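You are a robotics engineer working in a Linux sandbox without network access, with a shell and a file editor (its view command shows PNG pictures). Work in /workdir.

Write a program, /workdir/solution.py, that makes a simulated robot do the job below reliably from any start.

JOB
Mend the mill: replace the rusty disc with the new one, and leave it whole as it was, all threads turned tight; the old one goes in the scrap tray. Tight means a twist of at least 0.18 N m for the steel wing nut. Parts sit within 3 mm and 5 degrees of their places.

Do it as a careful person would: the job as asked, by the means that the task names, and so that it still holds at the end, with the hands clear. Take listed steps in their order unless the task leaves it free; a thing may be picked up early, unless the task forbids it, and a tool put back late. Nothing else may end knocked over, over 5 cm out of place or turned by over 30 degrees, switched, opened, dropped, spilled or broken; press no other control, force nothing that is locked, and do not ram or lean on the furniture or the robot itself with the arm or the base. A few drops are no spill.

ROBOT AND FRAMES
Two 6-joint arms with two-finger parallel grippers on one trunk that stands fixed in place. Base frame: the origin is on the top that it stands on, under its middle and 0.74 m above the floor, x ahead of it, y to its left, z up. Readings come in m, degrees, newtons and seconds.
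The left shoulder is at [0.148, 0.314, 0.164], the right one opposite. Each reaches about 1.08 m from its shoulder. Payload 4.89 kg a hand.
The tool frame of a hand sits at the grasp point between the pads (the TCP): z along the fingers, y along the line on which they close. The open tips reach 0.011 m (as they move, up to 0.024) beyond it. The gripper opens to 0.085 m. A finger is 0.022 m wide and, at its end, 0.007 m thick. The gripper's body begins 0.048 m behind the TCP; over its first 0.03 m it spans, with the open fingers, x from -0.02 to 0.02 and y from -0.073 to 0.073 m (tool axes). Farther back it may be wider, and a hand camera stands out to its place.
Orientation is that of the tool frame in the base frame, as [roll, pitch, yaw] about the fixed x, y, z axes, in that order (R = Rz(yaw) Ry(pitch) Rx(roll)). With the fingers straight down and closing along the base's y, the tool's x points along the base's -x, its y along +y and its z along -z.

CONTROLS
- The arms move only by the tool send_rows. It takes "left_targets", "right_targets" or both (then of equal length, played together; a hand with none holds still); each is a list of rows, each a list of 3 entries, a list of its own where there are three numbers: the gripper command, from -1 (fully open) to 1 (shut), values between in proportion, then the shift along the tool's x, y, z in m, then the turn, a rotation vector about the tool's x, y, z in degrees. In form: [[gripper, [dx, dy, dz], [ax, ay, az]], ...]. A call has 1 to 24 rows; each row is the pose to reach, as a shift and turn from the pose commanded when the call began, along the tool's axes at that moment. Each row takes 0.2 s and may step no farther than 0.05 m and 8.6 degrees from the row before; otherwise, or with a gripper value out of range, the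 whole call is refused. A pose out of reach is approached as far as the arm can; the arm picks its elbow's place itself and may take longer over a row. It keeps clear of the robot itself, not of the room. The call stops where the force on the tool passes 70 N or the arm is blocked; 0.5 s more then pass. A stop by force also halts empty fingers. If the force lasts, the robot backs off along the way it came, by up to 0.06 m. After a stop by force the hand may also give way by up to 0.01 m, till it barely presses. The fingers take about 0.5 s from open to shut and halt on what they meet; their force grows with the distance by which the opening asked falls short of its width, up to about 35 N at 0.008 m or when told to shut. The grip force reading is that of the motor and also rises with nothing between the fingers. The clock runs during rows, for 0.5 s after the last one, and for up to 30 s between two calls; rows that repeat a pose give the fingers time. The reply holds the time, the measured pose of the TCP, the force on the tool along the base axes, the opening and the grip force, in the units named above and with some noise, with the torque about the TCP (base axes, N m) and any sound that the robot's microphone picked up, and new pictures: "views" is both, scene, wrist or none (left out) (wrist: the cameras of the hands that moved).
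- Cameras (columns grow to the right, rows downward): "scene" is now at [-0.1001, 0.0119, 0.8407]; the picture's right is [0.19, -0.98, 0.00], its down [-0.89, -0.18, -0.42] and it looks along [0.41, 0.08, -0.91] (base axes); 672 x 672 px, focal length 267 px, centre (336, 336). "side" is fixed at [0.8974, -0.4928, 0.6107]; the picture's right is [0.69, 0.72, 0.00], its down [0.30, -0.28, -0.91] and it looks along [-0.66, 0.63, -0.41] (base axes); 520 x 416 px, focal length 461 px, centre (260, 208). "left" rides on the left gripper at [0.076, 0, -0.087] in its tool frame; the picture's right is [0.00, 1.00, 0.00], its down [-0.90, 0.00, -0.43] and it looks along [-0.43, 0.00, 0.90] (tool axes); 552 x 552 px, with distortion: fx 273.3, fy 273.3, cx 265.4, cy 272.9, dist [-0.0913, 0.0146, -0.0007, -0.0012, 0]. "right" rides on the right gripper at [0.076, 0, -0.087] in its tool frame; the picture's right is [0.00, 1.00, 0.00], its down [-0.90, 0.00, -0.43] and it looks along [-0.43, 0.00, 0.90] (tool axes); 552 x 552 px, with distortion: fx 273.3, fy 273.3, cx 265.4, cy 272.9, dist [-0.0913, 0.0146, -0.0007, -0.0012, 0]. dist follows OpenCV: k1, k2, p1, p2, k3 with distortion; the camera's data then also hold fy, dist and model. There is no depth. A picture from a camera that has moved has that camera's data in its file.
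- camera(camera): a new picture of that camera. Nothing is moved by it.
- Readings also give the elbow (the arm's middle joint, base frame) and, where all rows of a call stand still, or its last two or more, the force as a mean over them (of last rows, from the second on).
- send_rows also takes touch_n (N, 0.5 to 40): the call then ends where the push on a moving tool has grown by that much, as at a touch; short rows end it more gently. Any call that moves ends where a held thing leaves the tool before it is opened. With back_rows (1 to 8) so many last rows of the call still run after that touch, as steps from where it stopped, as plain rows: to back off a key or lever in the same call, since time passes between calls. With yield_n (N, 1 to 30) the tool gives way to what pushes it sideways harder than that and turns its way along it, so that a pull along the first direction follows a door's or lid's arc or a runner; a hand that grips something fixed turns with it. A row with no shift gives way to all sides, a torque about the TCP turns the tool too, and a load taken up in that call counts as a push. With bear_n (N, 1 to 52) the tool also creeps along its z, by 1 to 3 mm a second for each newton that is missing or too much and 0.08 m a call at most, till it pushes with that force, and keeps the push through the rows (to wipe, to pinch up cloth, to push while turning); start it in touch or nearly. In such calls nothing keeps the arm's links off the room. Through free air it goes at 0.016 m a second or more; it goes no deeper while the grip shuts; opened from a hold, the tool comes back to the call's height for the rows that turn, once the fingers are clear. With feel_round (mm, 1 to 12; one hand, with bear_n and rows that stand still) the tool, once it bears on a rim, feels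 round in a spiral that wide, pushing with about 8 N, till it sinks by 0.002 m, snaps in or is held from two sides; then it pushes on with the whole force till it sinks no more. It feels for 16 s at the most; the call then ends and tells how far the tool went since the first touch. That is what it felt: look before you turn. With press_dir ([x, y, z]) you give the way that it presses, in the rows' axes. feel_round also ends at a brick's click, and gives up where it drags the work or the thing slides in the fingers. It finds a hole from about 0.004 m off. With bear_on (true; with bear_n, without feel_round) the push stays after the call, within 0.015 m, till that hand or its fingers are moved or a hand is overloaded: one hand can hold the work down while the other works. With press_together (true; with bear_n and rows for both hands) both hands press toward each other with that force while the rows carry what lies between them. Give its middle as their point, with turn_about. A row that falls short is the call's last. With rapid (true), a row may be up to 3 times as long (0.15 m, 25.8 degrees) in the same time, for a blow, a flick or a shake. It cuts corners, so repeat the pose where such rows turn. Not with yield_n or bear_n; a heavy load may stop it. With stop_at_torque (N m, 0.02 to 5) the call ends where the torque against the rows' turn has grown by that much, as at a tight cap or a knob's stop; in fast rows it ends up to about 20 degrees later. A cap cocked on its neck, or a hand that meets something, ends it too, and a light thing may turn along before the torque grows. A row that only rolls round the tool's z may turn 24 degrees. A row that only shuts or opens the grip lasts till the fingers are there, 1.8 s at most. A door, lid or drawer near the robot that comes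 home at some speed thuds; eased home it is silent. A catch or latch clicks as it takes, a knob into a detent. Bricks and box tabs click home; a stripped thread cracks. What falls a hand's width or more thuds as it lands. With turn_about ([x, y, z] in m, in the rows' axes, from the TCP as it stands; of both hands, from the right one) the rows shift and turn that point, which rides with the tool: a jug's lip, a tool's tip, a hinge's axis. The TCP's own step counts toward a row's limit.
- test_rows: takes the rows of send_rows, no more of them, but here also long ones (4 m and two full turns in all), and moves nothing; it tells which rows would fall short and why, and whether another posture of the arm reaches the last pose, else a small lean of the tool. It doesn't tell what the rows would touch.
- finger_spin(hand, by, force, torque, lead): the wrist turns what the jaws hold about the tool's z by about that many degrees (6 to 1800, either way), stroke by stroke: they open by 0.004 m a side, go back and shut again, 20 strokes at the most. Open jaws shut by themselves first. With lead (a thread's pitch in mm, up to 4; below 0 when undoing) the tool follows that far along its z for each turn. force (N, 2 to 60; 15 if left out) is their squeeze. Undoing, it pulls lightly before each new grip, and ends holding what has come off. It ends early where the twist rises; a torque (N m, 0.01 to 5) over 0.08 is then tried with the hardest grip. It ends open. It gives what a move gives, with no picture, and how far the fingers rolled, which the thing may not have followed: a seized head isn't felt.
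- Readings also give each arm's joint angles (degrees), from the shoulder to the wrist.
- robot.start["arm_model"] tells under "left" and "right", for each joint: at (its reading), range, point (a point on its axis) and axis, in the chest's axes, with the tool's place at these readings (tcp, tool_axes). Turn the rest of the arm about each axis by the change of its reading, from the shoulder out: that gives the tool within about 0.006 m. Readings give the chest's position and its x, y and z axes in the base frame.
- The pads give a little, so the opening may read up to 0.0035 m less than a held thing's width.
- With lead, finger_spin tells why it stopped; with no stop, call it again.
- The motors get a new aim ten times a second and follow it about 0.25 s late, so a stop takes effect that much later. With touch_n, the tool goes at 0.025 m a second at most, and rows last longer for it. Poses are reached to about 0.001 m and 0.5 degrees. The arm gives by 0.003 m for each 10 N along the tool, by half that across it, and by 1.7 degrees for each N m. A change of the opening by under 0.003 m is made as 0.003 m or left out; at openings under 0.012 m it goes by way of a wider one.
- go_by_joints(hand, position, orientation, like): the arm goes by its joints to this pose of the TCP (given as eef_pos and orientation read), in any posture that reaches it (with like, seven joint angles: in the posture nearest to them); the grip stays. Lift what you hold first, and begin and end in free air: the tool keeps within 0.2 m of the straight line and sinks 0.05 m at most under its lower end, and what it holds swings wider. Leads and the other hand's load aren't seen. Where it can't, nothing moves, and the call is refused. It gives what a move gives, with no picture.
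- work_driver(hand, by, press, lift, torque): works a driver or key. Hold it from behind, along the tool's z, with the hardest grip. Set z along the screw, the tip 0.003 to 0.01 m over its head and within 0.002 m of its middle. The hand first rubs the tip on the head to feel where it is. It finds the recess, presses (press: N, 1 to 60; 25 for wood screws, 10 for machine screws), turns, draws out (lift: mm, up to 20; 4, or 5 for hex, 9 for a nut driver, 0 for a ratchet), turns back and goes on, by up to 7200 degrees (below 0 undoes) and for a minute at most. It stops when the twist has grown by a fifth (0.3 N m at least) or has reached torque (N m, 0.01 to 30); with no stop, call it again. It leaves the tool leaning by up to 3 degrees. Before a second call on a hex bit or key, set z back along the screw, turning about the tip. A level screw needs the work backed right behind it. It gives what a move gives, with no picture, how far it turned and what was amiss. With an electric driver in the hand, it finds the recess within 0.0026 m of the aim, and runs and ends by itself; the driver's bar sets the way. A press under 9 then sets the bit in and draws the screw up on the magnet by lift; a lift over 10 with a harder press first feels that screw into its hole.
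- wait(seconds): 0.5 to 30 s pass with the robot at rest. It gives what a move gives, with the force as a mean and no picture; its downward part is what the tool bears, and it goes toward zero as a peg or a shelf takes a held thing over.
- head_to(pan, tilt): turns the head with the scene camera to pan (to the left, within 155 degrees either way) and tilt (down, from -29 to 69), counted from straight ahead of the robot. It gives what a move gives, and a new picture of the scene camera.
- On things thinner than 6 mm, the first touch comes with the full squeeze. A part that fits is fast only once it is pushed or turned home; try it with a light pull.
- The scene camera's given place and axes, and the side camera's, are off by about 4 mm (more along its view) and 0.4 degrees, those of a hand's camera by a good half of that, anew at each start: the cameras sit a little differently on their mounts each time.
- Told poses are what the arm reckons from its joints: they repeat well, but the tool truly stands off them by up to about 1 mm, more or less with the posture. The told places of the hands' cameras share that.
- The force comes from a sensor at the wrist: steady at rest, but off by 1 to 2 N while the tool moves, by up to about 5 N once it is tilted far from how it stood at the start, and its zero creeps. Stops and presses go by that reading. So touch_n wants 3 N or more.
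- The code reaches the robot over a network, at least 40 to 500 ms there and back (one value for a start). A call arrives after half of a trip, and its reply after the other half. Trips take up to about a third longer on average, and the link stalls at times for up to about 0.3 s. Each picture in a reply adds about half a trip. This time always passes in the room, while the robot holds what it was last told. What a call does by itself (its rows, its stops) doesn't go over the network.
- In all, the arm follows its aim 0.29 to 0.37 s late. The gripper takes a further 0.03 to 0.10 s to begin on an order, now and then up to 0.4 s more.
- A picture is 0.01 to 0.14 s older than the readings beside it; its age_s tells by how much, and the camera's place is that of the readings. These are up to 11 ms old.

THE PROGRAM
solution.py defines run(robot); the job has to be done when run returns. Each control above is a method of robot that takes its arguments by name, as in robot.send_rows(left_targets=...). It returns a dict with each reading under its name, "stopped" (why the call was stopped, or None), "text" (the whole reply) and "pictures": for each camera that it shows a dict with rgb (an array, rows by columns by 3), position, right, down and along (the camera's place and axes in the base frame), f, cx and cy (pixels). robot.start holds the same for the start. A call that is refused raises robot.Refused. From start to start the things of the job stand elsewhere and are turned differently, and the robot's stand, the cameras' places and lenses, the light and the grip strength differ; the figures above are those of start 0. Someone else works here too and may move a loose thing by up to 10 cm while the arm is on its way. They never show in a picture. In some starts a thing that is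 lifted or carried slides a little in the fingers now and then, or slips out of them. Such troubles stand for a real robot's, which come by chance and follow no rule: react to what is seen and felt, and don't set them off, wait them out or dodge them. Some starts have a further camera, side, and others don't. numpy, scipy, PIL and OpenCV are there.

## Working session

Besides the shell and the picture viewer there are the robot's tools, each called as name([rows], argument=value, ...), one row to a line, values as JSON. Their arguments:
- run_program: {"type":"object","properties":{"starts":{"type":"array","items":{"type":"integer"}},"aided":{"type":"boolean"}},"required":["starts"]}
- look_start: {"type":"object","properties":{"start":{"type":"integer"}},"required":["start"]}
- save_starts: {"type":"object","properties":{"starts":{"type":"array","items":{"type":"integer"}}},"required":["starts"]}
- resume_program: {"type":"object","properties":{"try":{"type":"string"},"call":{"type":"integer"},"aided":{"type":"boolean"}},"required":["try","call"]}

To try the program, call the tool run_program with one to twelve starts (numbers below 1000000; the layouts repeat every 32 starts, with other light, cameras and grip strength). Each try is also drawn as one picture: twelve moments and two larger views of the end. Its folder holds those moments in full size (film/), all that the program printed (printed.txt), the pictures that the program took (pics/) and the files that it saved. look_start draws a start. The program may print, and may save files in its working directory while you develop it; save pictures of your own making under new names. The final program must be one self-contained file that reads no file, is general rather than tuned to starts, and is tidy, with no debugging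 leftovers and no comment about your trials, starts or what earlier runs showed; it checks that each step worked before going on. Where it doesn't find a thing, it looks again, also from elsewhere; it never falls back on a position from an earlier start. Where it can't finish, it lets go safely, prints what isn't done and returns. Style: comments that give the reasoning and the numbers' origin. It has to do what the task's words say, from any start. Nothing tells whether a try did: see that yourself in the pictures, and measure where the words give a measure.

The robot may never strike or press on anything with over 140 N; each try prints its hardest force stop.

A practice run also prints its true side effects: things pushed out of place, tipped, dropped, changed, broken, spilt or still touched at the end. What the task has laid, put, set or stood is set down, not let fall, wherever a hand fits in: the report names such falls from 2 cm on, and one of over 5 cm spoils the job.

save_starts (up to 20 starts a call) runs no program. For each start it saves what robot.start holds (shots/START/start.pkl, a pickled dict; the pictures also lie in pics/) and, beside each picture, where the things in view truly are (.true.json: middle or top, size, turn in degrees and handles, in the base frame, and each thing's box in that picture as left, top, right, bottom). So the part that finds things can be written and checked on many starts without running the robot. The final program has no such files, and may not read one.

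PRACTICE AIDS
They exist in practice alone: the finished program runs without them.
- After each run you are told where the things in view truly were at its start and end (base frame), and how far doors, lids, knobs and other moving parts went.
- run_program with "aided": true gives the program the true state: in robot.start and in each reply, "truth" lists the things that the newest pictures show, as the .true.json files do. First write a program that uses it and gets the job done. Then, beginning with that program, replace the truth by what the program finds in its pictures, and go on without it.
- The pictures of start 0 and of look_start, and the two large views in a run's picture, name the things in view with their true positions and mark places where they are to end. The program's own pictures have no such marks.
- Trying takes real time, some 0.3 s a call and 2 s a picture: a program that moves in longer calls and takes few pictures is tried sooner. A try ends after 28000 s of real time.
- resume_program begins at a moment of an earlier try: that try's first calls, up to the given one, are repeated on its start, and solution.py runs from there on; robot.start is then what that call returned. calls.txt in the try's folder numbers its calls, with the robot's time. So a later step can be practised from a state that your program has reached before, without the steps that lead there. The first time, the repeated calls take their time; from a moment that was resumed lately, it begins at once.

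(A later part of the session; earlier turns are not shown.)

run_program(starts=[0,1,2,3,4,5,8,11,13,17,19,20], aided=true)

```text
start 0: the program crashed; ended at 4 s after 3 calls; force stops 0; side effects: none; picture: runs/027_start0/film.png
truly, at the start (base frame, m): new disc middle [0.135, 0.173, 0.021], turned -25.0 degrees; mill yoke middle [0.108, 0.1, 0.124], turned 0.0 degrees; steel wing nut middle [0.134, 0.16, 0.125], turned -3.0 degrees; steel wing nut middle [0.134, 0.04, 0.125], turned -3.0 degrees; rusty disc middle [0.092, 0.1, 0.124], turned 180.0 degrees; nix scrap top [0.145, -0.12, 0.004], turned 87.0 degrees
truly, at the end (base frame, m): new disc middle [0.135, 0.173, 0.021], turned -25.0 degrees; mill yoke middle [0.108, 0.1, 0.124], turned 0.0 degrees; steel wing nut middle [0.134, 0.16, 0.125], turned -3.0 degrees; steel wing nut middle [0.134, 0.04, 0.125], turned -3.0 degrees; rusty disc middle [0.092, 0.1, 0.124], turned 180.0 degrees; nix scrap top [0.145, -0.12, 0.004], turned 87.0 degrees
FAIL prepare KeyError('left_eef_pos')
Traceback (most recent call last):
  File "solution.py", line 1142, in run
    try: f()
         ~^^
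  File "solution.py", line 746, in prepare
    self.hand = self.eyes.survey()
                ~~~~~~~~~~~~~~~~^^
  File "solution.py", line 669, in survey
    for hand in link.hands.values(): s.glance(hand,np.array([0.12,np.sign(hand.arm.shoulder[1])*0.08,0.0]))
                                     ~~~~~~~~^^^^^^^^^^^^^^^^^^^^^^^^^^^^^^^^^^^^^^^^^^^^^^^^^^^^^^^^^^^^^^
  File "solution.py", line 651, in glance
    hand.travel(hand.arm.tools(grid[index])[0]);return s.shoot(hand,'glance')
                                                       ~~~~~~~^^^^^^^^^^^^^^^
  File "solution.py", line 638, in shoot
    s.shots.append(dict(tag=tag,hand=hand.name,pic=p,truth=tlist(d),all=TRUTH(s.link),tool=hand.pose,width=hand.width,joints={h.name:h.joints for h in s.link.hands.values()},load=hand.load is not None))
                                                                                           ^^^^^^^^^
  File "solution.py", line 408, in pose
    return pose(self.reading("eef_pos"),
                ~~~~~~~~~~~~^^^^^^^^^^^
  File "solution.py", line 404, in reading
    return np.array(self.link.latest[f"{self.name}_{name}"], float)
                    ~~~~~~~~~~~~~~~~^^^^^^^^^^^^^^^^^^^^^^^
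KeyError: 'left_eef_pos'

During handling of the above exception, another exception occurred:

Traceback (most recent call last):
  File "solution.py", line 1145, in run
    job.hand.load=None;job.link.call('wait',seconds=1);log(tshow(job.link.latest))
    ^^^^^^^^^^^^^
AttributeError: 'NoneType' object has no attribute 'load' and no __dict__ for setting new attributes

start 1: the program crashed; ended at 3 s after 3 calls; force stops 0; side effects: none; picture: runs/027_start1/film.png
truly, at the start (base frame, m): new disc middle [0.109, -0.244, 0.021], turned -148.0 degrees; mill yoke middle [0.092, 0.0, 0.124], turned 180.0 degrees; steel wing nut middle [0.066, -0.06, 0.125], turned 177.0 degrees; steel wing nut middle [0.066, 0.06, 0.125], turned 177.0 degrees; rusty disc middle [0.108, 0.0, 0.124], turned 0.0 degrees; nix scrap top [0.093, 0.232, 0.004], turned -56.0 degrees; leaflet middle [0.376, 0.277, 0.133], turned -73.0 degrees; hand mill crank middle [0.315, -0.001, 0.053], turned to 0.0 degrees (shut 0.0, open 360.0)
truly, at the end (base frame, m): new disc middle [0.109, -0.244, 0.021], turned -148.0 degrees; mill yoke middle [0.092, 0.0, 0.124], turned 180.0 degrees; steel wing nut middle [0.066, -0.06, 0.125], turned 177.0 degrees; steel wing nut middle [0.066, 0.06, 0.125], turned 177.0 degrees; rusty disc middle [0.108, 0.0, 0.124], turned 0.0 degrees; nix scrap top [0.093, 0.232, 0.004], turned -56.0 degrees
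truly, parts that move: hand mill crank turns from 0 (shut) to 360 (open) degrees: 0 at the start, 0 to 0 on the way, 0 at the end
FAIL prepare KeyError('left_eef_pos')
Traceback (most recent call last):
  File "solution.py", line 1142, in run
    try: f()
         ~^^
  File "solution.py", line 746, in prepare
    self.hand = self.eyes.survey()
                ~~~~~~~~~~~~~~~~^^
  File "solution.py", line 669, in survey
    for hand in link.hands.values(): s.glance(hand,np.array([0.12,np.sign(hand.arm.shoulder[1])*0.08,0.0]))
                                     ~~~~~~~~^^^^^^^^^^^^^^^^^^^^^^^^^^^^^^^^^^^^^^^^^^^^^^^^^^^^^^^^^^^^^^
  File "solution.py", line 651, in glance
    hand.travel(hand.arm.tools(grid[index])[0]);return s.shoot(hand,'glance')
                                                       ~~~~~~~^^^^^^^^^^^^^^^
  File "solution.py", line 638, in shoot
    s.shots.append(dict(tag=tag,hand=hand.name,pic=p,truth=tlist(d),all=TRUTH(s.link),tool=hand.pose,width=hand.width,joints={h.name:h.joints for h in s.link.hands.values()},load=hand.load is not None))
                                                                                           ^^^^^^^^^
  File "solution.py", line 408, in pose
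    return pose(self.reading("eef_pos"),
                ~~~~~~~~~~~~^^^^^^^^^^^
  File "solution.py", line 404, in reading
    return np.array(self.link.latest[f"{self.name}_{name}"], float)
                    ~~~~~~~~~~~~~~~~^^^^^^^^^^^^^^^^^^^^^^^
KeyError: 'left_eef_pos'

During handling of the above exception, another exception occurred:

Traceback (most recent call last):
  File "solution.py", line 1145, in run
    job.hand.load=None;job.link.call('wait',seconds=1);log(tshow(job.link.latest))
    ^^^^^^^^^^^^^
AttributeError: 'NoneType' object has no attribute 'load' and no __dict__ for setting new attributes

start 2: the program crashed; ended at 5 s after 3 calls; force stops 0; side effects: none; picture: runs/027_start2/film.png
truly, at the start (base frame, m): new disc middle [0.057, -0.188, 0.021], turned 73.0 degrees; mill yoke middle [0.092, -0.1, 0.124], turned 180.0 degrees; steel wing nut middle [0.066, -0.16, 0.125], turned 177.0 degrees; steel wing nut middle [0.066, -0.04, 0.125], turned 177.0 degrees; rusty disc middle [0.108, -0.1, 0.124], turned 0.0 degrees; nix scrap top [0.168, 0.08, 0.004], turned -84.0 degrees; hand mill crank middle [0.315, -0.101, 0.053], turned to 0.0 degrees (shut 0.0, open 360.0); leaflet middle [0.373, 0.174, 0.133], turned -91.0 degrees
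truly, at the end (base frame, m): new disc middle [0.057, -0.188, 0.021], turned 73.0 degrees; mill yoke middle [0.092, -0.1, 0.124], turned 180.0 degrees; steel wing nut middle [0.066, -0.16, 0.125], turned 177.0 degrees; steel wing nut middle [0.066, -0.04, 0.125], turned 177.0 degrees; rusty disc middle [0.108, -0.1, 0.124], turned 0.0 degrees; nix scrap top [0.168, 0.08, 0.004], turned -84.0 degrees; hand mill crank middle [0.315, -0.101, 0.053], turned to 0.0 degrees (shut 0.0, open 360.0)
truly, parts that move: hand mill crank turns from 0 (shut) to 360 (open) degrees: 0 at the start, 0 to 0 on the way, 0 at the end
FAIL prepare KeyError('left_eef_pos')
Traceback (most recent call last):
  File "solution.py", line 1142, in run
    try: f()
         ~^^
  File "solution.py", line 746, in prepare
    self.hand = self.eyes.survey()
                ~~~~~~~~~~~~~~~~^^
  File "solution.py", line 669, in survey
    for hand in link.hands.values(): s.glance(hand,np.array([0.12,np.sign(hand.arm.shoulder[1])*0.08,0.0]))
                                     ~~~~~~~~^^^^^^^^^^^^^^^^^^^^^^^^^^^^^^^^^^^^^^^^^^^^^^^^^^^^^^^^^^^^^^
  File "solution.py", line 651, in glance
    hand.travel(hand.arm.tools(grid[index])[0]);return s.shoot(hand,'glance')
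                                                       ~~~~~~~^^^^^^^^^^^^^^^
  File "solution.py", line 638, in shoot
    s.shots.append(dict(tag=tag,hand=hand.name,pic=p,truth=tlist(d),all=TRUTH(s.link),tool=hand.pose,width=hand.width,joints={h.name:h.joints for h in s.link.hands.values()},load=hand.load is not None))
                                                                                           ^^^^^^^^^
  File "solution.py", line 408, in pose
    return pose(self.reading("eef_pos"),
                ~~~~~~~~~~~~^^^^^^^^^^^
  File "solution.py", line 404, in reading
    return np.array(self.link.latest[f"{self.name}_{name}"], float)
                    ~~~~~~~~~~~~~~~~^^^^^^^^^^^^^^^^^^^^^^^
KeyError: 'left_eef_pos'

During handling of the above exception, another exception occurred:

Traceback (most recent call last):
  File "solution.py", line 1145, in run
    job.hand.load=None;job.link.call('wait',seconds=1);log(tshow(job.link.latest))
    ^^^^^^^^^^^^^
AttributeError: 'NoneType' object has no attribute 'load' and no __dict__ for setting new attributes

start 3: the program crashed; ended at 4 s after 3 calls; force stops 0; side effects: none; picture: runs/027_start3/film.png
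truly, at the start (base frame, m): new disc middle [0.325, 0.02, 0.021], turned 133.0 degrees; mill yoke middle [0.092, 0.1, 0.124], turned 180.0 degrees; steel wing nut middle [0.066, 0.04, 0.125], turned 177.0 degrees; steel wing nut middle [0.066, 0.16, 0.125], turned 177.0 degrees; rusty disc middle [0.108, 0.1, 0.124], turned 0.0 degrees; nix scrap top [0.038, 0.191, 0.004], turned -73.0 degrees; leaflet middle [0.426, 0.418, 0.133], turned -90.0 degrees; hand mill crank middle [0.315, 0.099, 0.053], turned to 0.0 degrees (shut 0.0, open 360.0)
truly, at the end (base frame, m): new disc middle [0.325, 0.02, 0.021], turned 133.0 degrees; mill yoke middle [0.092, 0.1, 0.124], turned 180.0 degrees; steel wing nut middle [0.066, 0.04, 0.125], turned 177.0 degrees; steel wing nut middle [0.066, 0.16, 0.125], turned 177.0 degrees; rusty disc middle [0.108, 0.1, 0.124], turned 0.0 degrees; nix scrap top [0.038, 0.191, 0.004], turned -73.0 degrees; leaflet middle [0.426, 0.418, 0.133], turned -90.0 degrees; hand mill crank middle [0.315, 0.099, 0.053], turned to 0.0 degrees (shut 0.0, open 360.0)
truly, parts that move: hand mill crank turns from 0 (shut) to 360 (open) degrees: 0 at the start, 0 to 0 on the way, 0 at the end
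FAIL prepare KeyError('left_eef_pos')
Traceback (most recent call last):
  File "solution.py", line 1142, in run
    try: f()
         ~^^
  File "solution.py", line 746, in prepare
    self.hand = self.eyes.survey()
                ~~~~~~~~~~~~~~~~^^
  File "solution.py", line 669, in survey
    for hand in link.hands.values(): s.glance(hand,np.array([0.12,np.sign(hand.arm.shoulder[1])*0.08,0.0]))
                                     ~~~~~~~~^^^^^^^^^^^^^^^^^^^^^^^^^^^^^^^^^^^^^^^^^^^^^^^^^^^^^^^^^^^^^^
  File "solution.py", line 651, in glance
    hand.travel(hand.arm.tools(grid[index])[0]);return s.shoot(hand,'glance')
                                                       ~~~~~~~^^^^^^^^^^^^^^^
  File "solution.py", line 638, in shoot
    s.shots.append(dict(tag=tag,hand=hand.name,pic=p,truth=tlist(d),all=TRUTH(s.link),tool=hand.pose,width=hand.width,joints={h.name:h.joints for h in s.link.hands.values()},load=hand.load is not None))
                                                                                           ^^^^^^^^^
  File "solution.py", line 408, in pose
    return pose(self.reading("eef_pos"),
                ~~~~~~~~~~~~^^^^^^^^^^^
  File "solution.py", line 404, in reading
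    return np.array(self.link.latest[f"{self.name}_{name}"], float)
                    ~~~~~~~~~~~~~~~~^^^^^^^^^^^^^^^^^^^^^^^
KeyError: 'left_eef_pos'

During handling of the above exception, another exception occurred:

Traceback (most recent call last):
  File "solution.py", line 1145, in run
    job.hand.load=None;job.link.call('wait',seconds=1);log(tshow(job.link.latest))
    ^^^^^^^^^^^^^
AttributeError: 'NoneType' object has no attribute 'load' and no __dict__ for setting new attributes

start 4: the program crashed; ended at 4 s after 3 calls; force stops 0; side effects: none; picture: runs/027_start4/film.png
truly, at the start (base frame, m): new disc middle [0.301, -0.201, 0.021], turned 93.0 degrees; mill yoke middle [0.093, -0.1, 0.124], turned -180.0 degrees; steel wing nut middle [0.066, -0.16, 0.125], turned 177.0 degrees; steel wing nut middle [0.066, -0.04, 0.125], turned 177.0 degrees; rusty disc middle [0.108, -0.1, 0.124], turned 0.0 degrees; nix scrap top [0.209, 0.169, 0.004], turned -94.0 degrees; hand mill crank middle [0.315, -0.101, 0.053], turned to 0.0 degrees (shut 0.0, open 360.0)
truly, at the end (base frame, m): new disc middle [0.301, -0.201, 0.021], turned 93.0 degrees; mill yoke middle [0.093, -0.1, 0.124], turned -180.0 degrees; steel wing nut middle [0.066, -0.16, 0.125], turned 177.0 degrees; steel wing nut middle [0.066, -0.04, 0.125], turned 177.0 degrees; rusty disc middle [0.108, -0.1, 0.124], turned 0.0 degrees; nix scrap top [0.209, 0.169, 0.004], turned -94.0 degrees
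truly, parts that move: hand mill crank turns from 0 (shut) to 360 (open) degrees: 0 at the start, 0 to 0 on the way, 0 at the end
FAIL prepare KeyError('left_eef_pos')
Traceback (most recent call last):
  File "solution.py", line 1142, in run
    try: f()
         ~^^
  File "solution.py", line 746, in prepare
    self.hand = self.eyes.survey()
                ~~~~~~~~~~~~~~~~^^
  File "solution.py", line 669, in survey
    for hand in link.hands.values(): s.glance(hand,np.array([0.12,np.sign(hand.arm.shoulder[1])*0.08,0.0]))
                                     ~~~~~~~~^^^^^^^^^^^^^^^^^^^^^^^^^^^^^^^^^^^^^^^^^^^^^^^^^^^^^^^^^^^^^^
  File "solution.py", line 651, in glance
    hand.travel(hand.arm.tools(grid[index])[0]);return s.shoot(hand,'glance')
                                                       ~~~~~~~^^^^^^^^^^^^^^^
  File "solution.py", line 638, in shoot
    s.shots.append(dict(tag=tag,hand=hand.name,pic=p,truth=tlist(d),all=TRUTH(s.link),tool=hand.pose,width=hand.width,joints={h.name:h.joints for h in s.link.hands.values()},load=hand.load is not None))
                                                                                           ^^^^^^^^^
  File "solution.py", line 408, in pose
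    return pose(self.reading("eef_pos"),
                ~~~~~~~~~~~~^^^^^^^^^^^
  File "solution.py", line 404, in reading
    return np.array(self.link.latest[f"{self.name}_{name}"], float)
                    ~~~~~~~~~~~~~~~~^^^^^^^^^^^^^^^^^^^^^^^
KeyError: 'left_eef_pos'

During handling of the above exception, another exception occurred:

Traceback (most recent call last):
  File "solution.py", line 1145, in run
    job.hand.load=None;job.link.call('wait',seconds=1);log(tshow(job.link.latest))
    ^^^^^^^^^^^^^
AttributeError: 'NoneType' object has no attribute 'load' and no __dict__ for setting new attributes

start 5: the program crashed; ended at 2 s after 3 calls; force stops 0; side effects: none; picture: runs/027_start5/film.png
truly, at the start (base frame, m): new disc middle [0.1, -0.12, 0.021], turned -95.0 degrees; mill yoke middle [0.092, 0.0, 0.124], turned 180.0 degrees; steel wing nut middle [0.066, -0.06, 0.125], turned 177.0 degrees; steel wing nut middle [0.066, 0.06, 0.125], turned 177.0 degrees; rusty disc middle [0.108, 0.0, 0.124], turned 0.0 degrees; nix scrap top [0.068, 0.186, 0.004], turned -85.0 degrees; leaflet middle [0.474, 0.348, 0.133], turned -109.0 degrees; hand mill crank middle [0.315, -0.001, 0.053], turned to 0.0 degrees (shut 0.0, open 360.0)
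truly, at the end (base frame, m): new disc middle [0.1, -0.12, 0.021], turned -95.0 degrees; mill yoke middle [0.092, 0.0, 0.124], turned 180.0 degrees; steel wing nut middle [0.066, -0.06, 0.125], turned 177.0 degrees; steel wing nut middle [0.066, 0.06, 0.125], turned 177.0 degrees; rusty disc middle [0.108, 0.0, 0.124], turned 0.0 degrees; nix scrap top [0.068, 0.186, 0.004], turned -85.0 degrees; hand mill crank middle [0.315, -0.001, 0.053], turned to 0.0 degrees (shut 0.0, open 360.0)
truly, parts that move: hand mill crank turns from 0 (shut) to 360 (open) degrees: 0 at the start, 0 to 0 on the way, 0 at the end
FAIL prepare KeyError('left_eef_pos')
Traceback (most recent call last):
  File "solution.py", line 1142, in run
    try: f()
         ~^^
  File "solution.py", line 746, in prepare
    self.hand = self.eyes.survey()
                ~~~~~~~~~~~~~~~~^^
  File "solution.py", line 669, in survey
    for hand in link.hands.values(): s.glance(hand,np.array([0.12,np.sign(hand.arm.shoulder[1])*0.08,0.0]))
                                     ~~~~~~~~^^^^^^^^^^^^^^^^^^^^^^^^^^^^^^^^^^^^^^^^^^^^^^^^^^^^^^^^^^^^^^
  File "solution.py", line 651, in glance
    hand.travel(hand.arm.tools(grid[index])[0]);return s.shoot(hand,'glance')
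                                                       ~~~~~~~^^^^^^^^^^^^^^^
  File "solution.py", line 638, in shoot
    s.shots.append(dict(tag=tag,hand=hand.name,pic=p,truth=tlist(d),all=TRUTH(s.link),tool=hand.pose,width=hand.width,joints={h.name:h.joints for h in s.link.hands.values()},load=hand.load is not None))
                                                                                           ^^^^^^^^^
  File "solution.py", line 408, in pose
    return pose(self.reading("eef_pos"),
                ~~~~~~~~~~~~^^^^^^^^^^^
  File "solution.py", line 404, in reading
    return np.array(self.link.latest[f"{self.name}_{name}"], float)
                    ~~~~~~~~~~~~~~~~^^^^^^^^^^^^^^^^^^^^^^^
KeyError: 'left_eef_pos'

During handling of the above exception, another exception occurred:

Traceback (most recent call last):
  File "solution.py", line 1145, in run
    job.hand.load=None;job.link.call('wait',seconds=1);log(tshow(job.link.latest))
    ^^^^^^^^^^^^^
AttributeError: 'NoneType' object has no attribute 'load' and no __dict__ for setting new attributes

start 8: the program crashed; ended at 5 s after 3 calls; force stops 0; side effects: none; picture: runs/027_start8/film.png
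truly, at the start (base frame, m): new disc middle [0.265, -0.275, 0.021], turned -40.0 degrees; mill yoke middle [0.093, -0.1, 0.124], turned -180.0 degrees; steel wing nut middle [0.066, -0.16, 0.125], turned 177.0 degrees; steel wing nut middle [0.066, -0.04, 0.125], turned 177.0 degrees; rusty disc middle [0.108, -0.1, 0.124], turned 0.0 degrees; nix scrap top [0.069, 0.159, 0.004], turned -130.0 degrees; hand mill crank middle [0.315, -0.101, 0.053], turned to 0.0 degrees (shut 0.0, open 360.0); leaflet middle [0.414, 0.13, 0.133], turned -103.0 degrees
truly, at the end (base frame, m): new disc middle [0.265, -0.275, 0.021], turned -40.0 degrees; mill yoke middle [0.093, -0.1, 0.124], turned -180.0 degrees; steel wing nut middle [0.066, -0.16, 0.125], turned 177.0 degrees; steel wing nut middle [0.066, -0.04, 0.125], turned 177.0 degrees; rusty disc middle [0.108, -0.1, 0.124], turned 0.0 degrees; nix scrap top [0.069, 0.159, 0.004], turned -130.0 degrees
truly, parts that move: hand mill crank turns from 0 (shut) to 360 (open) degrees: 0 at the start, 0 to 0 on the way, 0 at the end
FAIL prepare KeyError('left_eef_pos')
Traceback (most recent call last):
  File "solution.py", line 1142, in run
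    try: f()
         ~^^
  File "solution.py", line 746, in prepare
    self.hand = self.eyes.survey()
                ~~~~~~~~~~~~~~~~^^
  File "solution.py", line 669, in survey
    for hand in link.hands.values(): s.glance(hand,np.array([0.12,np.sign(hand.arm.shoulder[1])*0.08,0.0]))
                                     ~~~~~~~~^^^^^^^^^^^^^^^^^^^^^^^^^^^^^^^^^^^^^^^^^^^^^^^^^^^^^^^^^^^^^^
  File "solution.py", line 651, in glance
    hand.travel(hand.arm.tools(grid[index])[0]);return s.shoot(hand,'glance')
                                                       ~~~~~~~^^^^^^^^^^^^^^^
  File "solution.py", line 638, in shoot
    s.shots.append(dict(tag=tag,hand=hand.name,pic=p,truth=tlist(d),all=TRUTH(s.link),tool=hand.pose,width=hand.width,joints={h.name:h.joints for h in s.link.hands.values()},load=hand.load is not None))
                                                                                           ^^^^^^^^^
  File "solution.py", line 408, in pose
    return pose(self.reading("eef_pos"),
                ~~~~~~~~~~~~^^^^^^^^^^^
  File "solution.py", line 404, in reading
    return np.array(self.link.latest[f"{self.name}_{name}"], float)
                    ~~~~~~~~~~~~~~~~^^^^^^^^^^^^^^^^^^^^^^^
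KeyError: 'left_eef_pos'

During handling of the above exception, another exception occurred:

Traceback (most recent call last):
  File "solution.py", line 1145, in run
    job.hand.load=None;job.link.call('wait',seconds=1);log(tshow(job.link.latest))
    ^^^^^^^^^^^^^
AttributeError: 'NoneType' object has no attribute 'load' and no __dict__ for setting new attributes

start 11: the program crashed; ended at 2 s after 3 calls; force stops 0; side effects: none; picture: runs/027_start11/film.png
truly, at the start (base frame, m): new disc middle [0.043, -0.166, 0.021], turned 65.0 degrees; mill yoke middle [0.092, 0.0, 0.124], turned 180.0 degrees; steel wing nut middle [0.066, -0.06, 0.125], turned 177.0 degrees; steel wing nut middle [0.066, 0.06, 0.125], turned 177.0 degrees; rusty disc middle [0.108, 0.0, 0.124], turned 0.0 degrees; nix scrap top [0.124, 0.234, 0.004], turned -84.0 degrees; leaflet middle [0.403, 0.245, 0.133], turned -93.0 degrees; hand mill crank middle [0.315, -0.001, 0.053], turned to -0.0 degrees (shut 0.0, open 360.0)
truly, at the end (base frame, m): new disc middle [0.043, -0.166, 0.021], turned 65.0 degrees; mill yoke middle [0.092, 0.0, 0.124], turned 180.0 degrees; steel wing nut middle [0.066, -0.06, 0.125], turned 177.0 degrees; steel wing nut middle [0.066, 0.06, 0.125], turned 177.0 degrees; rusty disc middle [0.108, 0.0, 0.124], turned 0.0 degrees; nix scrap top [0.124, 0.234, 0.004], turned -84.0 degrees; hand mill crank middle [0.315, -0.001, 0.053], turned to -0.0 degrees (shut 0.0, open 360.0)
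truly, parts that move: hand mill crank turns from 0 (shut) to 360 (open) degrees: -0 at the start, -0 to -0 on the way, -0 at the end
FAIL prepare KeyError('left_eef_pos')
Traceback (most recent call last):
  File "solution.py", line 1142, in run
    try: f()
         ~^^
  File "solution.py", line 746, in prepare
    self.hand = self.eyes.survey()
                ~~~~~~~~~~~~~~~~^^
  File "solution.py", line 669, in survey
    for hand in link.hands.values(): s.glance(hand,np.array([0.12,np.sign(hand.arm.shoulder[1])*0.08,0.0]))
                                     ~~~~~~~~^^^^^^^^^^^^^^^^^^^^^^^^^^^^^^^^^^^^^^^^^^^^^^^^^^^^^^^^^^^^^^
  File "solution.py", line 651, in glance
    hand.travel(hand.arm.tools(grid[index])[0]);return s.shoot(hand,'glance')
                                                       ~~~~~~~^^^^^^^^^^^^^^^
  File "solution.py", line 638, in shoot
    s.shots.append(dict(tag=tag,hand=hand.name,pic=p,truth=tlist(d),all=TRUTH(s.link),tool=hand.pose,width=hand.width,joints={h.name:h.joints for h in s.link.hands.values()},load=hand.load is not None))
                                                                                           ^^^^^^^^^
  File "solution.py", line 408, in pose
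    return pose(self.reading("eef_pos"),
                ~~~~~~~~~~~~^^^^^^^^^^^
  File "solution.py", line 404, in reading
    return np.array(self.link.latest[f"{self.name}_{name}"], float)
                    ~~~~~~~~~~~~~~~~^^^^^^^^^^^^^^^^^^^^^^^
KeyError: 'left_eef_pos'

During handling of the above exception, another exception occurred:

Traceback (most recent call last):
  File "solution.py", line 1145, in run
    job.hand.load=None;job.link.call('wait',seconds=1);log(tshow(job.link.latest))
    ^^^^^^^^^^^^^
AttributeError: 'NoneType' object has no attribute 'load' and no __dict__ for setting new attributes

start 13: the program crashed; ended at 4 s after 3 calls; force stops 0; side effects: none; picture: runs/027_start13/film.png
truly, at the start (base frame, m): new disc middle [0.228, -0.031, 0.021], turned 177.0 degrees; mill yoke middle [0.092, 0.1, 0.124], turned 180.0 degrees; steel wing nut middle [0.066, 0.04, 0.125], turned 177.0 degrees; steel wing nut middle [0.066, 0.16, 0.125], turned 177.0 degrees; rusty disc middle [0.108, 0.1, 0.124], turned 0.0 degrees; nix scrap top [0.046, 0.236, 0.004], turned -51.0 degrees; leaflet middle [0.459, 0.321, 0.133], turned -96.0 degrees
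truly, at the end (base frame, m): new disc middle [0.228, -0.031, 0.021], turned 177.0 degrees; mill yoke middle [0.092, 0.1, 0.124], turned 180.0 degrees; steel wing nut middle [0.066, 0.04, 0.125], turned 177.0 degrees; steel wing nut middle [0.066, 0.16, 0.125], turned 177.0 degrees; rusty disc middle [0.108, 0.1, 0.124], turned 0.0 degrees; nix scrap top [0.046, 0.236, 0.004], turned -51.0 degrees
FAIL prepare KeyError('left_eef_pos')
Traceback (most recent call last):
  File "solution.py", line 1142, in run
    try: f()
         ~^^
  File "solution.py", line 746, in prepare
    self.hand = self.eyes.survey()
                ~~~~~~~~~~~~~~~~^^
  File "solution.py", line 669, in survey
    for hand in link.hands.values(): s.glance(hand,np.array([0.12,np.sign(hand.arm.shoulder[1])*0.08,0.0]))
                                     ~~~~~~~~^^^^^^^^^^^^^^^^^^^^^^^^^^^^^^^^^^^^^^^^^^^^^^^^^^^^^^^^^^^^^^
  File "solution.py", line 651, in glance
    hand.travel(hand.arm.tools(grid[index])[0]);return s.shoot(hand,'glance')
                                                       ~~~~~~~^^^^^^^^^^^^^^^
  File "solution.py", line 638, in shoot
    s.shots.append(dict(tag=tag,hand=hand.name,pic=p,truth=tlist(d),all=TRUTH(s.link),tool=hand.pose,width=hand.width,joints={h.name:h.joints for h in s.link.hands.values()},load=hand.load is not None))
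                                                                                           ^^^^^^^^^
  File "solution.py", line 408, in pose
    return pose(self.reading("eef_pos"),
                ~~~~~~~~~~~~^^^^^^^^^^^
  File "solution.py", line 404, in reading
    return np.array(self.link.latest[f"{self.name}_{name}"], float)
                    ~~~~~~~~~~~~~~~~^^^^^^^^^^^^^^^^^^^^^^^
KeyError: 'left_eef_pos'

During handling of the above exception, another exception occurred:

Traceback (most recent call last):
  File "solution.py", line 1145, in run
    job.hand.load=None;job.link.call('wait',seconds=1);log(tshow(job.link.latest))
    ^^^^^^^^^^^^^
AttributeError: 'NoneType' object has no attribute 'load' and no __dict__ for setting new attributes

start 17: the program crashed; ended at 5 s after 3 calls; force stops 0; side effects: none; picture: runs/027_start17/film.png
truly, at the start (base frame, m): new disc middle [0.259, -0.176, 0.021], turned -42.0 degrees; mill yoke middle [0.093, -0.05, 0.124], turned -180.0 degrees; steel wing nut middle [0.066, -0.11, 0.125], turned 177.0 degrees; steel wing nut middle [0.066, 0.01, 0.125], turned 177.0 degrees; rusty disc middle [0.108, -0.05, 0.124], turned 0.0 degrees; nix scrap top [0.04, 0.149, 0.004], turned -95.0 degrees; leaflet middle [0.449, 0.222, 0.133], turned -96.0 degrees; hand mill crank middle [0.315, -0.051, 0.053], turned to 0.0 degrees (shut 0.0, open 360.0)
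truly, at the end (base frame, m): new disc middle [0.259, -0.176, 0.021], turned -42.0 degrees; mill yoke middle [0.093, -0.05, 0.124], turned -180.0 degrees; steel wing nut middle [0.066, -0.11, 0.125], turned 177.0 degrees; steel wing nut middle [0.066, 0.01, 0.125], turned 177.0 degrees; rusty disc middle [0.108, -0.05, 0.124], turned 0.0 degrees; nix scrap top [0.04, 0.149, 0.004], turned -95.0 degrees
truly, parts that move: hand mill crank turns from 0 (shut) to 360 (open) degrees: 0 at the start, 0 to 0 on the way, 0 at the end
FAIL prepare KeyError('left_eef_pos')
Traceback (most recent call last):
  File "solution.py", line 1142, in run
    try: f()
         ~^^
  File "solution.py", line 746, in prepare
    self.hand = self.eyes.survey()
                ~~~~~~~~~~~~~~~~^^
  File "solution.py", line 669, in survey
    for hand in link.hands.values(): s.glance(hand,np.array([0.12,np.sign(hand.arm.shoulder[1])*0.08,0.0]))
                                     ~~~~~~~~^^^^^^^^^^^^^^^^^^^^^^^^^^^^^^^^^^^^^^^^^^^^^^^^^^^^^^^^^^^^^^
  File "solution.py", line 651, in glance
    hand.travel(hand.arm.tools(grid[index])[0]);return s.shoot(hand,'glance')
                                                       ~~~~~~~^^^^^^^^^^^^^^^
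  File "solution.py", line 638, in shoot
    s.shots.append(dict(tag=tag,hand=hand.name,pic=p,truth=tlist(d),all=TRUTH(s.link),tool=hand.pose,width=hand.width,joints={h.name:h.joints for h in s.link.hands.values()},load=hand.load is not None))
                                                                                           ^^^^^^^^^
  File "solution.py", line 408, in pose
    return pose(self.reading("eef_pos"),
                ~~~~~~~~~~~~^^^^^^^^^^^
  File "solution.py", line 404, in reading
    return np.array(self.link.latest[f"{self.name}_{name}"], float)
                    ~~~~~~~~~~~~~~~~^^^^^^^^^^^^^^^^^^^^^^^
KeyError: 'left_eef_pos'

During handling of the above exception, another exception occurred:

Traceback (most recent call last):
  File "solution.py", line 1145, in run
    job.hand.load=None;job.link.call('wait',seconds=1);log(tshow(job.link.latest))
    ^^^^^^^^^^^^^
AttributeError: 'NoneType' object has no attribute 'load' and no __dict__ for setting new attributes

start 19: the program crashed; ended at 4 s after 3 calls; force stops 0; side effects: none; picture: runs/027_start19/film.png
truly, at the start (base frame, m): new disc middle [0.024, -0.115, 0.021], turned 107.0 degrees; mill yoke middle [0.092, 0.05, 0.124], turned 180.0 degrees; steel wing nut middle [0.066, -0.01, 0.125], turned 177.0 degrees; steel wing nut middle [0.066, 0.11, 0.125], turned 177.0 degrees; rusty disc middle [0.108, 0.05, 0.124], turned 0.0 degrees; nix scrap top [0.066, 0.153, 0.004], turned -81.0 degrees; leaflet middle [0.372, 0.379, 0.133], turned -97.0 degrees
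truly, at the end (base frame, m): new disc middle [0.024, -0.115, 0.021], turned 107.0 degrees; mill yoke middle [0.092, 0.05, 0.124], turned 180.0 degrees; steel wing nut middle [0.066, -0.01, 0.125], turned 177.0 degrees; steel wing nut middle [0.066, 0.11, 0.125], turned 177.0 degrees; rusty disc middle [0.108, 0.05, 0.124], turned 0.0 degrees; nix scrap top [0.066, 0.153, 0.004], turned -81.0 degrees
FAIL prepare KeyError('left_eef_pos')
Traceback (most recent call last):
  File "solution.py", line 1142, in run
    try: f()
         ~^^
  File "solution.py", line 746, in prepare
    self.hand = self.eyes.survey()
                ~~~~~~~~~~~~~~~~^^
  File "solution.py", line 669, in survey
    for hand in link.hands.values(): s.glance(hand,np.array([0.12,np.sign(hand.arm.shoulder[1])*0.08,0.0]))
                                     ~~~~~~~~^^^^^^^^^^^^^^^^^^^^^^^^^^^^^^^^^^^^^^^^^^^^^^^^^^^^^^^^^^^^^^
  File "solution.py", line 651, in glance
    hand.travel(hand.arm.tools(grid[index])[0]);return s.shoot(hand,'glance')
                                                       ~~~~~~~^^^^^^^^^^^^^^^
  File "solution.py", line 638, in shoot
    s.shots.append(dict(tag=tag,hand=hand.name,pic=p,truth=tlist(d),all=TRUTH(s.link),tool=hand.pose,width=hand.width,joints={h.name:h.joints for h in s.link.hands.values()},load=hand.load is not None))
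                                                                                           ^^^^^^^^^
  File "solution.py", line 408, in pose
    return pose(self.reading("eef_pos"),
                ~~~~~~~~~~~~^^^^^^^^^^^
  File "solution.py", line 404, in reading
    return np.array(self.link.latest[f"{self.name}_{name}"], float)
                    ~~~~~~~~~~~~~~~~^^^^^^^^^^^^^^^^^^^^^^^
KeyError: 'left_eef_pos'

During handling of the above exception, another exception occurred:

Traceback (most recent call last):
  File "solution.py", line 1145, in run
    job.hand.load=None;job.link.call('wait',seconds=1);log(tshow(job.link.latest))
    ^^^^^^^^^^^^^
AttributeError: 'NoneType' object has no attribute 'load' and no __dict__ for setting new attributes

start 20: the program crashed; ended at 2 s after 3 calls; force stops 0; side effects: none; picture: runs/027_start20/film.png
truly, at the start (base frame, m): new disc middle [0.25, -0.291, 0.021], turned -31.0 degrees; mill yoke middle [0.093, -0.05, 0.124], turned -180.0 degrees; steel wing nut middle [0.066, -0.11, 0.125], turned 177.0 degrees; steel wing nut middle [0.066, 0.01, 0.125], turned 177.0 degrees; rusty disc middle [0.108, -0.05, 0.124], turned 0.0 degrees; nix scrap top [0.133, 0.13, 0.004], turned -84.0 degrees; leaflet middle [0.448, 0.228, 0.133], turned -89.0 degrees; hand mill crank middle [0.315, -0.051, 0.053], turned to 0.0 degrees (shut 0.0, open 360.0)
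truly, at the end (base frame, m): new disc middle [0.25, -0.291, 0.021], turned -31.0 degrees; mill yoke middle [0.093, -0.05, 0.124], turned -180.0 degrees; steel wing nut middle [0.066, -0.11, 0.125], turned 177.0 degrees; steel wing nut middle [0.066, 0.01, 0.125], turned 177.0 degrees; rusty disc middle [0.108, -0.05, 0.124], turned 0.0 degrees; nix scrap top [0.133, 0.13, 0.004], turned -84.0 degrees; hand mill crank middle [0.315, -0.051, 0.053], turned to 0.0 degrees (shut 0.0, open 360.0); leaflet middle [0.448, 0.228, 0.133], turned -89.0 degrees
truly, parts that move: hand mill crank turns from 0 (shut) to 360 (open) degrees: 0 at the start, 0 to 0 on the way, 0 at the end
FAIL prepare KeyError('left_eef_pos')
Traceback (most recent call last):
  File "solution.py", line 1142, in run
    try: f()
         ~^^
  File "solution.py", line 746, in prepare
    self.hand = self.eyes.survey()
                ~~~~~~~~~~~~~~~~^^
  File "solution.py", line 669, in survey
    for hand in link.hands.values(): s.glance(hand,np.array([0.12,np.sign(hand.arm.shoulder[1])*0.08,0.0]))
                                     ~~~~~~~~^^^^^^^^^^^^^^^^^^^^^^^^^^^^^^^^^^^^^^^^^^^^^^^^^^^^^^^^^^^^^^
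  File "solution.py", line 651, in glance
    hand.travel(hand.arm.tools(grid[index])[0]);return s.shoot(hand,'glance')
                                                       ~~~~~~~^^^^^^^^^^^^^^^
  File "solution.py", line 638, in shoot
    s.shots.append(dict(tag=tag,hand=hand.name,pic=p,truth=tlist(d),all=TRUTH(s.link),tool=hand.pose,width=hand.width,joints={h.name:h.joints for h in s.link.hands.values()},load=hand.load is not None))
                                                                                           ^^^^^^^^^
  File "solution.py", line 408, in pose
    return pose(self.reading("eef_pos"),
                ~~~~~~~~~~~~^^^^^^^^^^^
  File "solution.py", line 404, in reading
    return np.array(self.link.latest[f"{self.name}_{name}"], float)
                    ~~~~~~~~~~~~~~~~^^^^^^^^^^^^^^^^^^^^^^^
KeyError: 'left_eef_pos'

During handling of the above exception, another exception occurred:

Traceback (most recent call last):
  File "solution.py", line 1145, in run
    job.hand.load=None;job.link.call('wait',seconds=1);log(tshow(job.link.latest))
    ^^^^^^^^^^^^^
AttributeError: 'NoneType' object has no attribute 'load' and no __dict__ for setting new attributes
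```

```bash
cd /workdir && wc -l src/*.py x_*.py && cat build.sh
```

```text
  109 src/1_base.py
  260 src/2_arm.py
  174 src/3_hand.py
   86 src/4_world.py
  388 src/6_job.py
   25 x_gap.py
   49 x_log.py
   34 x_mock.py
   25 x_probe.py
   17 x_run.py
   72 x_truth.py
 1239 total
#!/bin/bash
# build.sh [extra files]: concatenates the modules into solution.py
cd /workdir; cat "$@" > solution.py; python3 -m py_compile solution.py && wc -l solution.py
```

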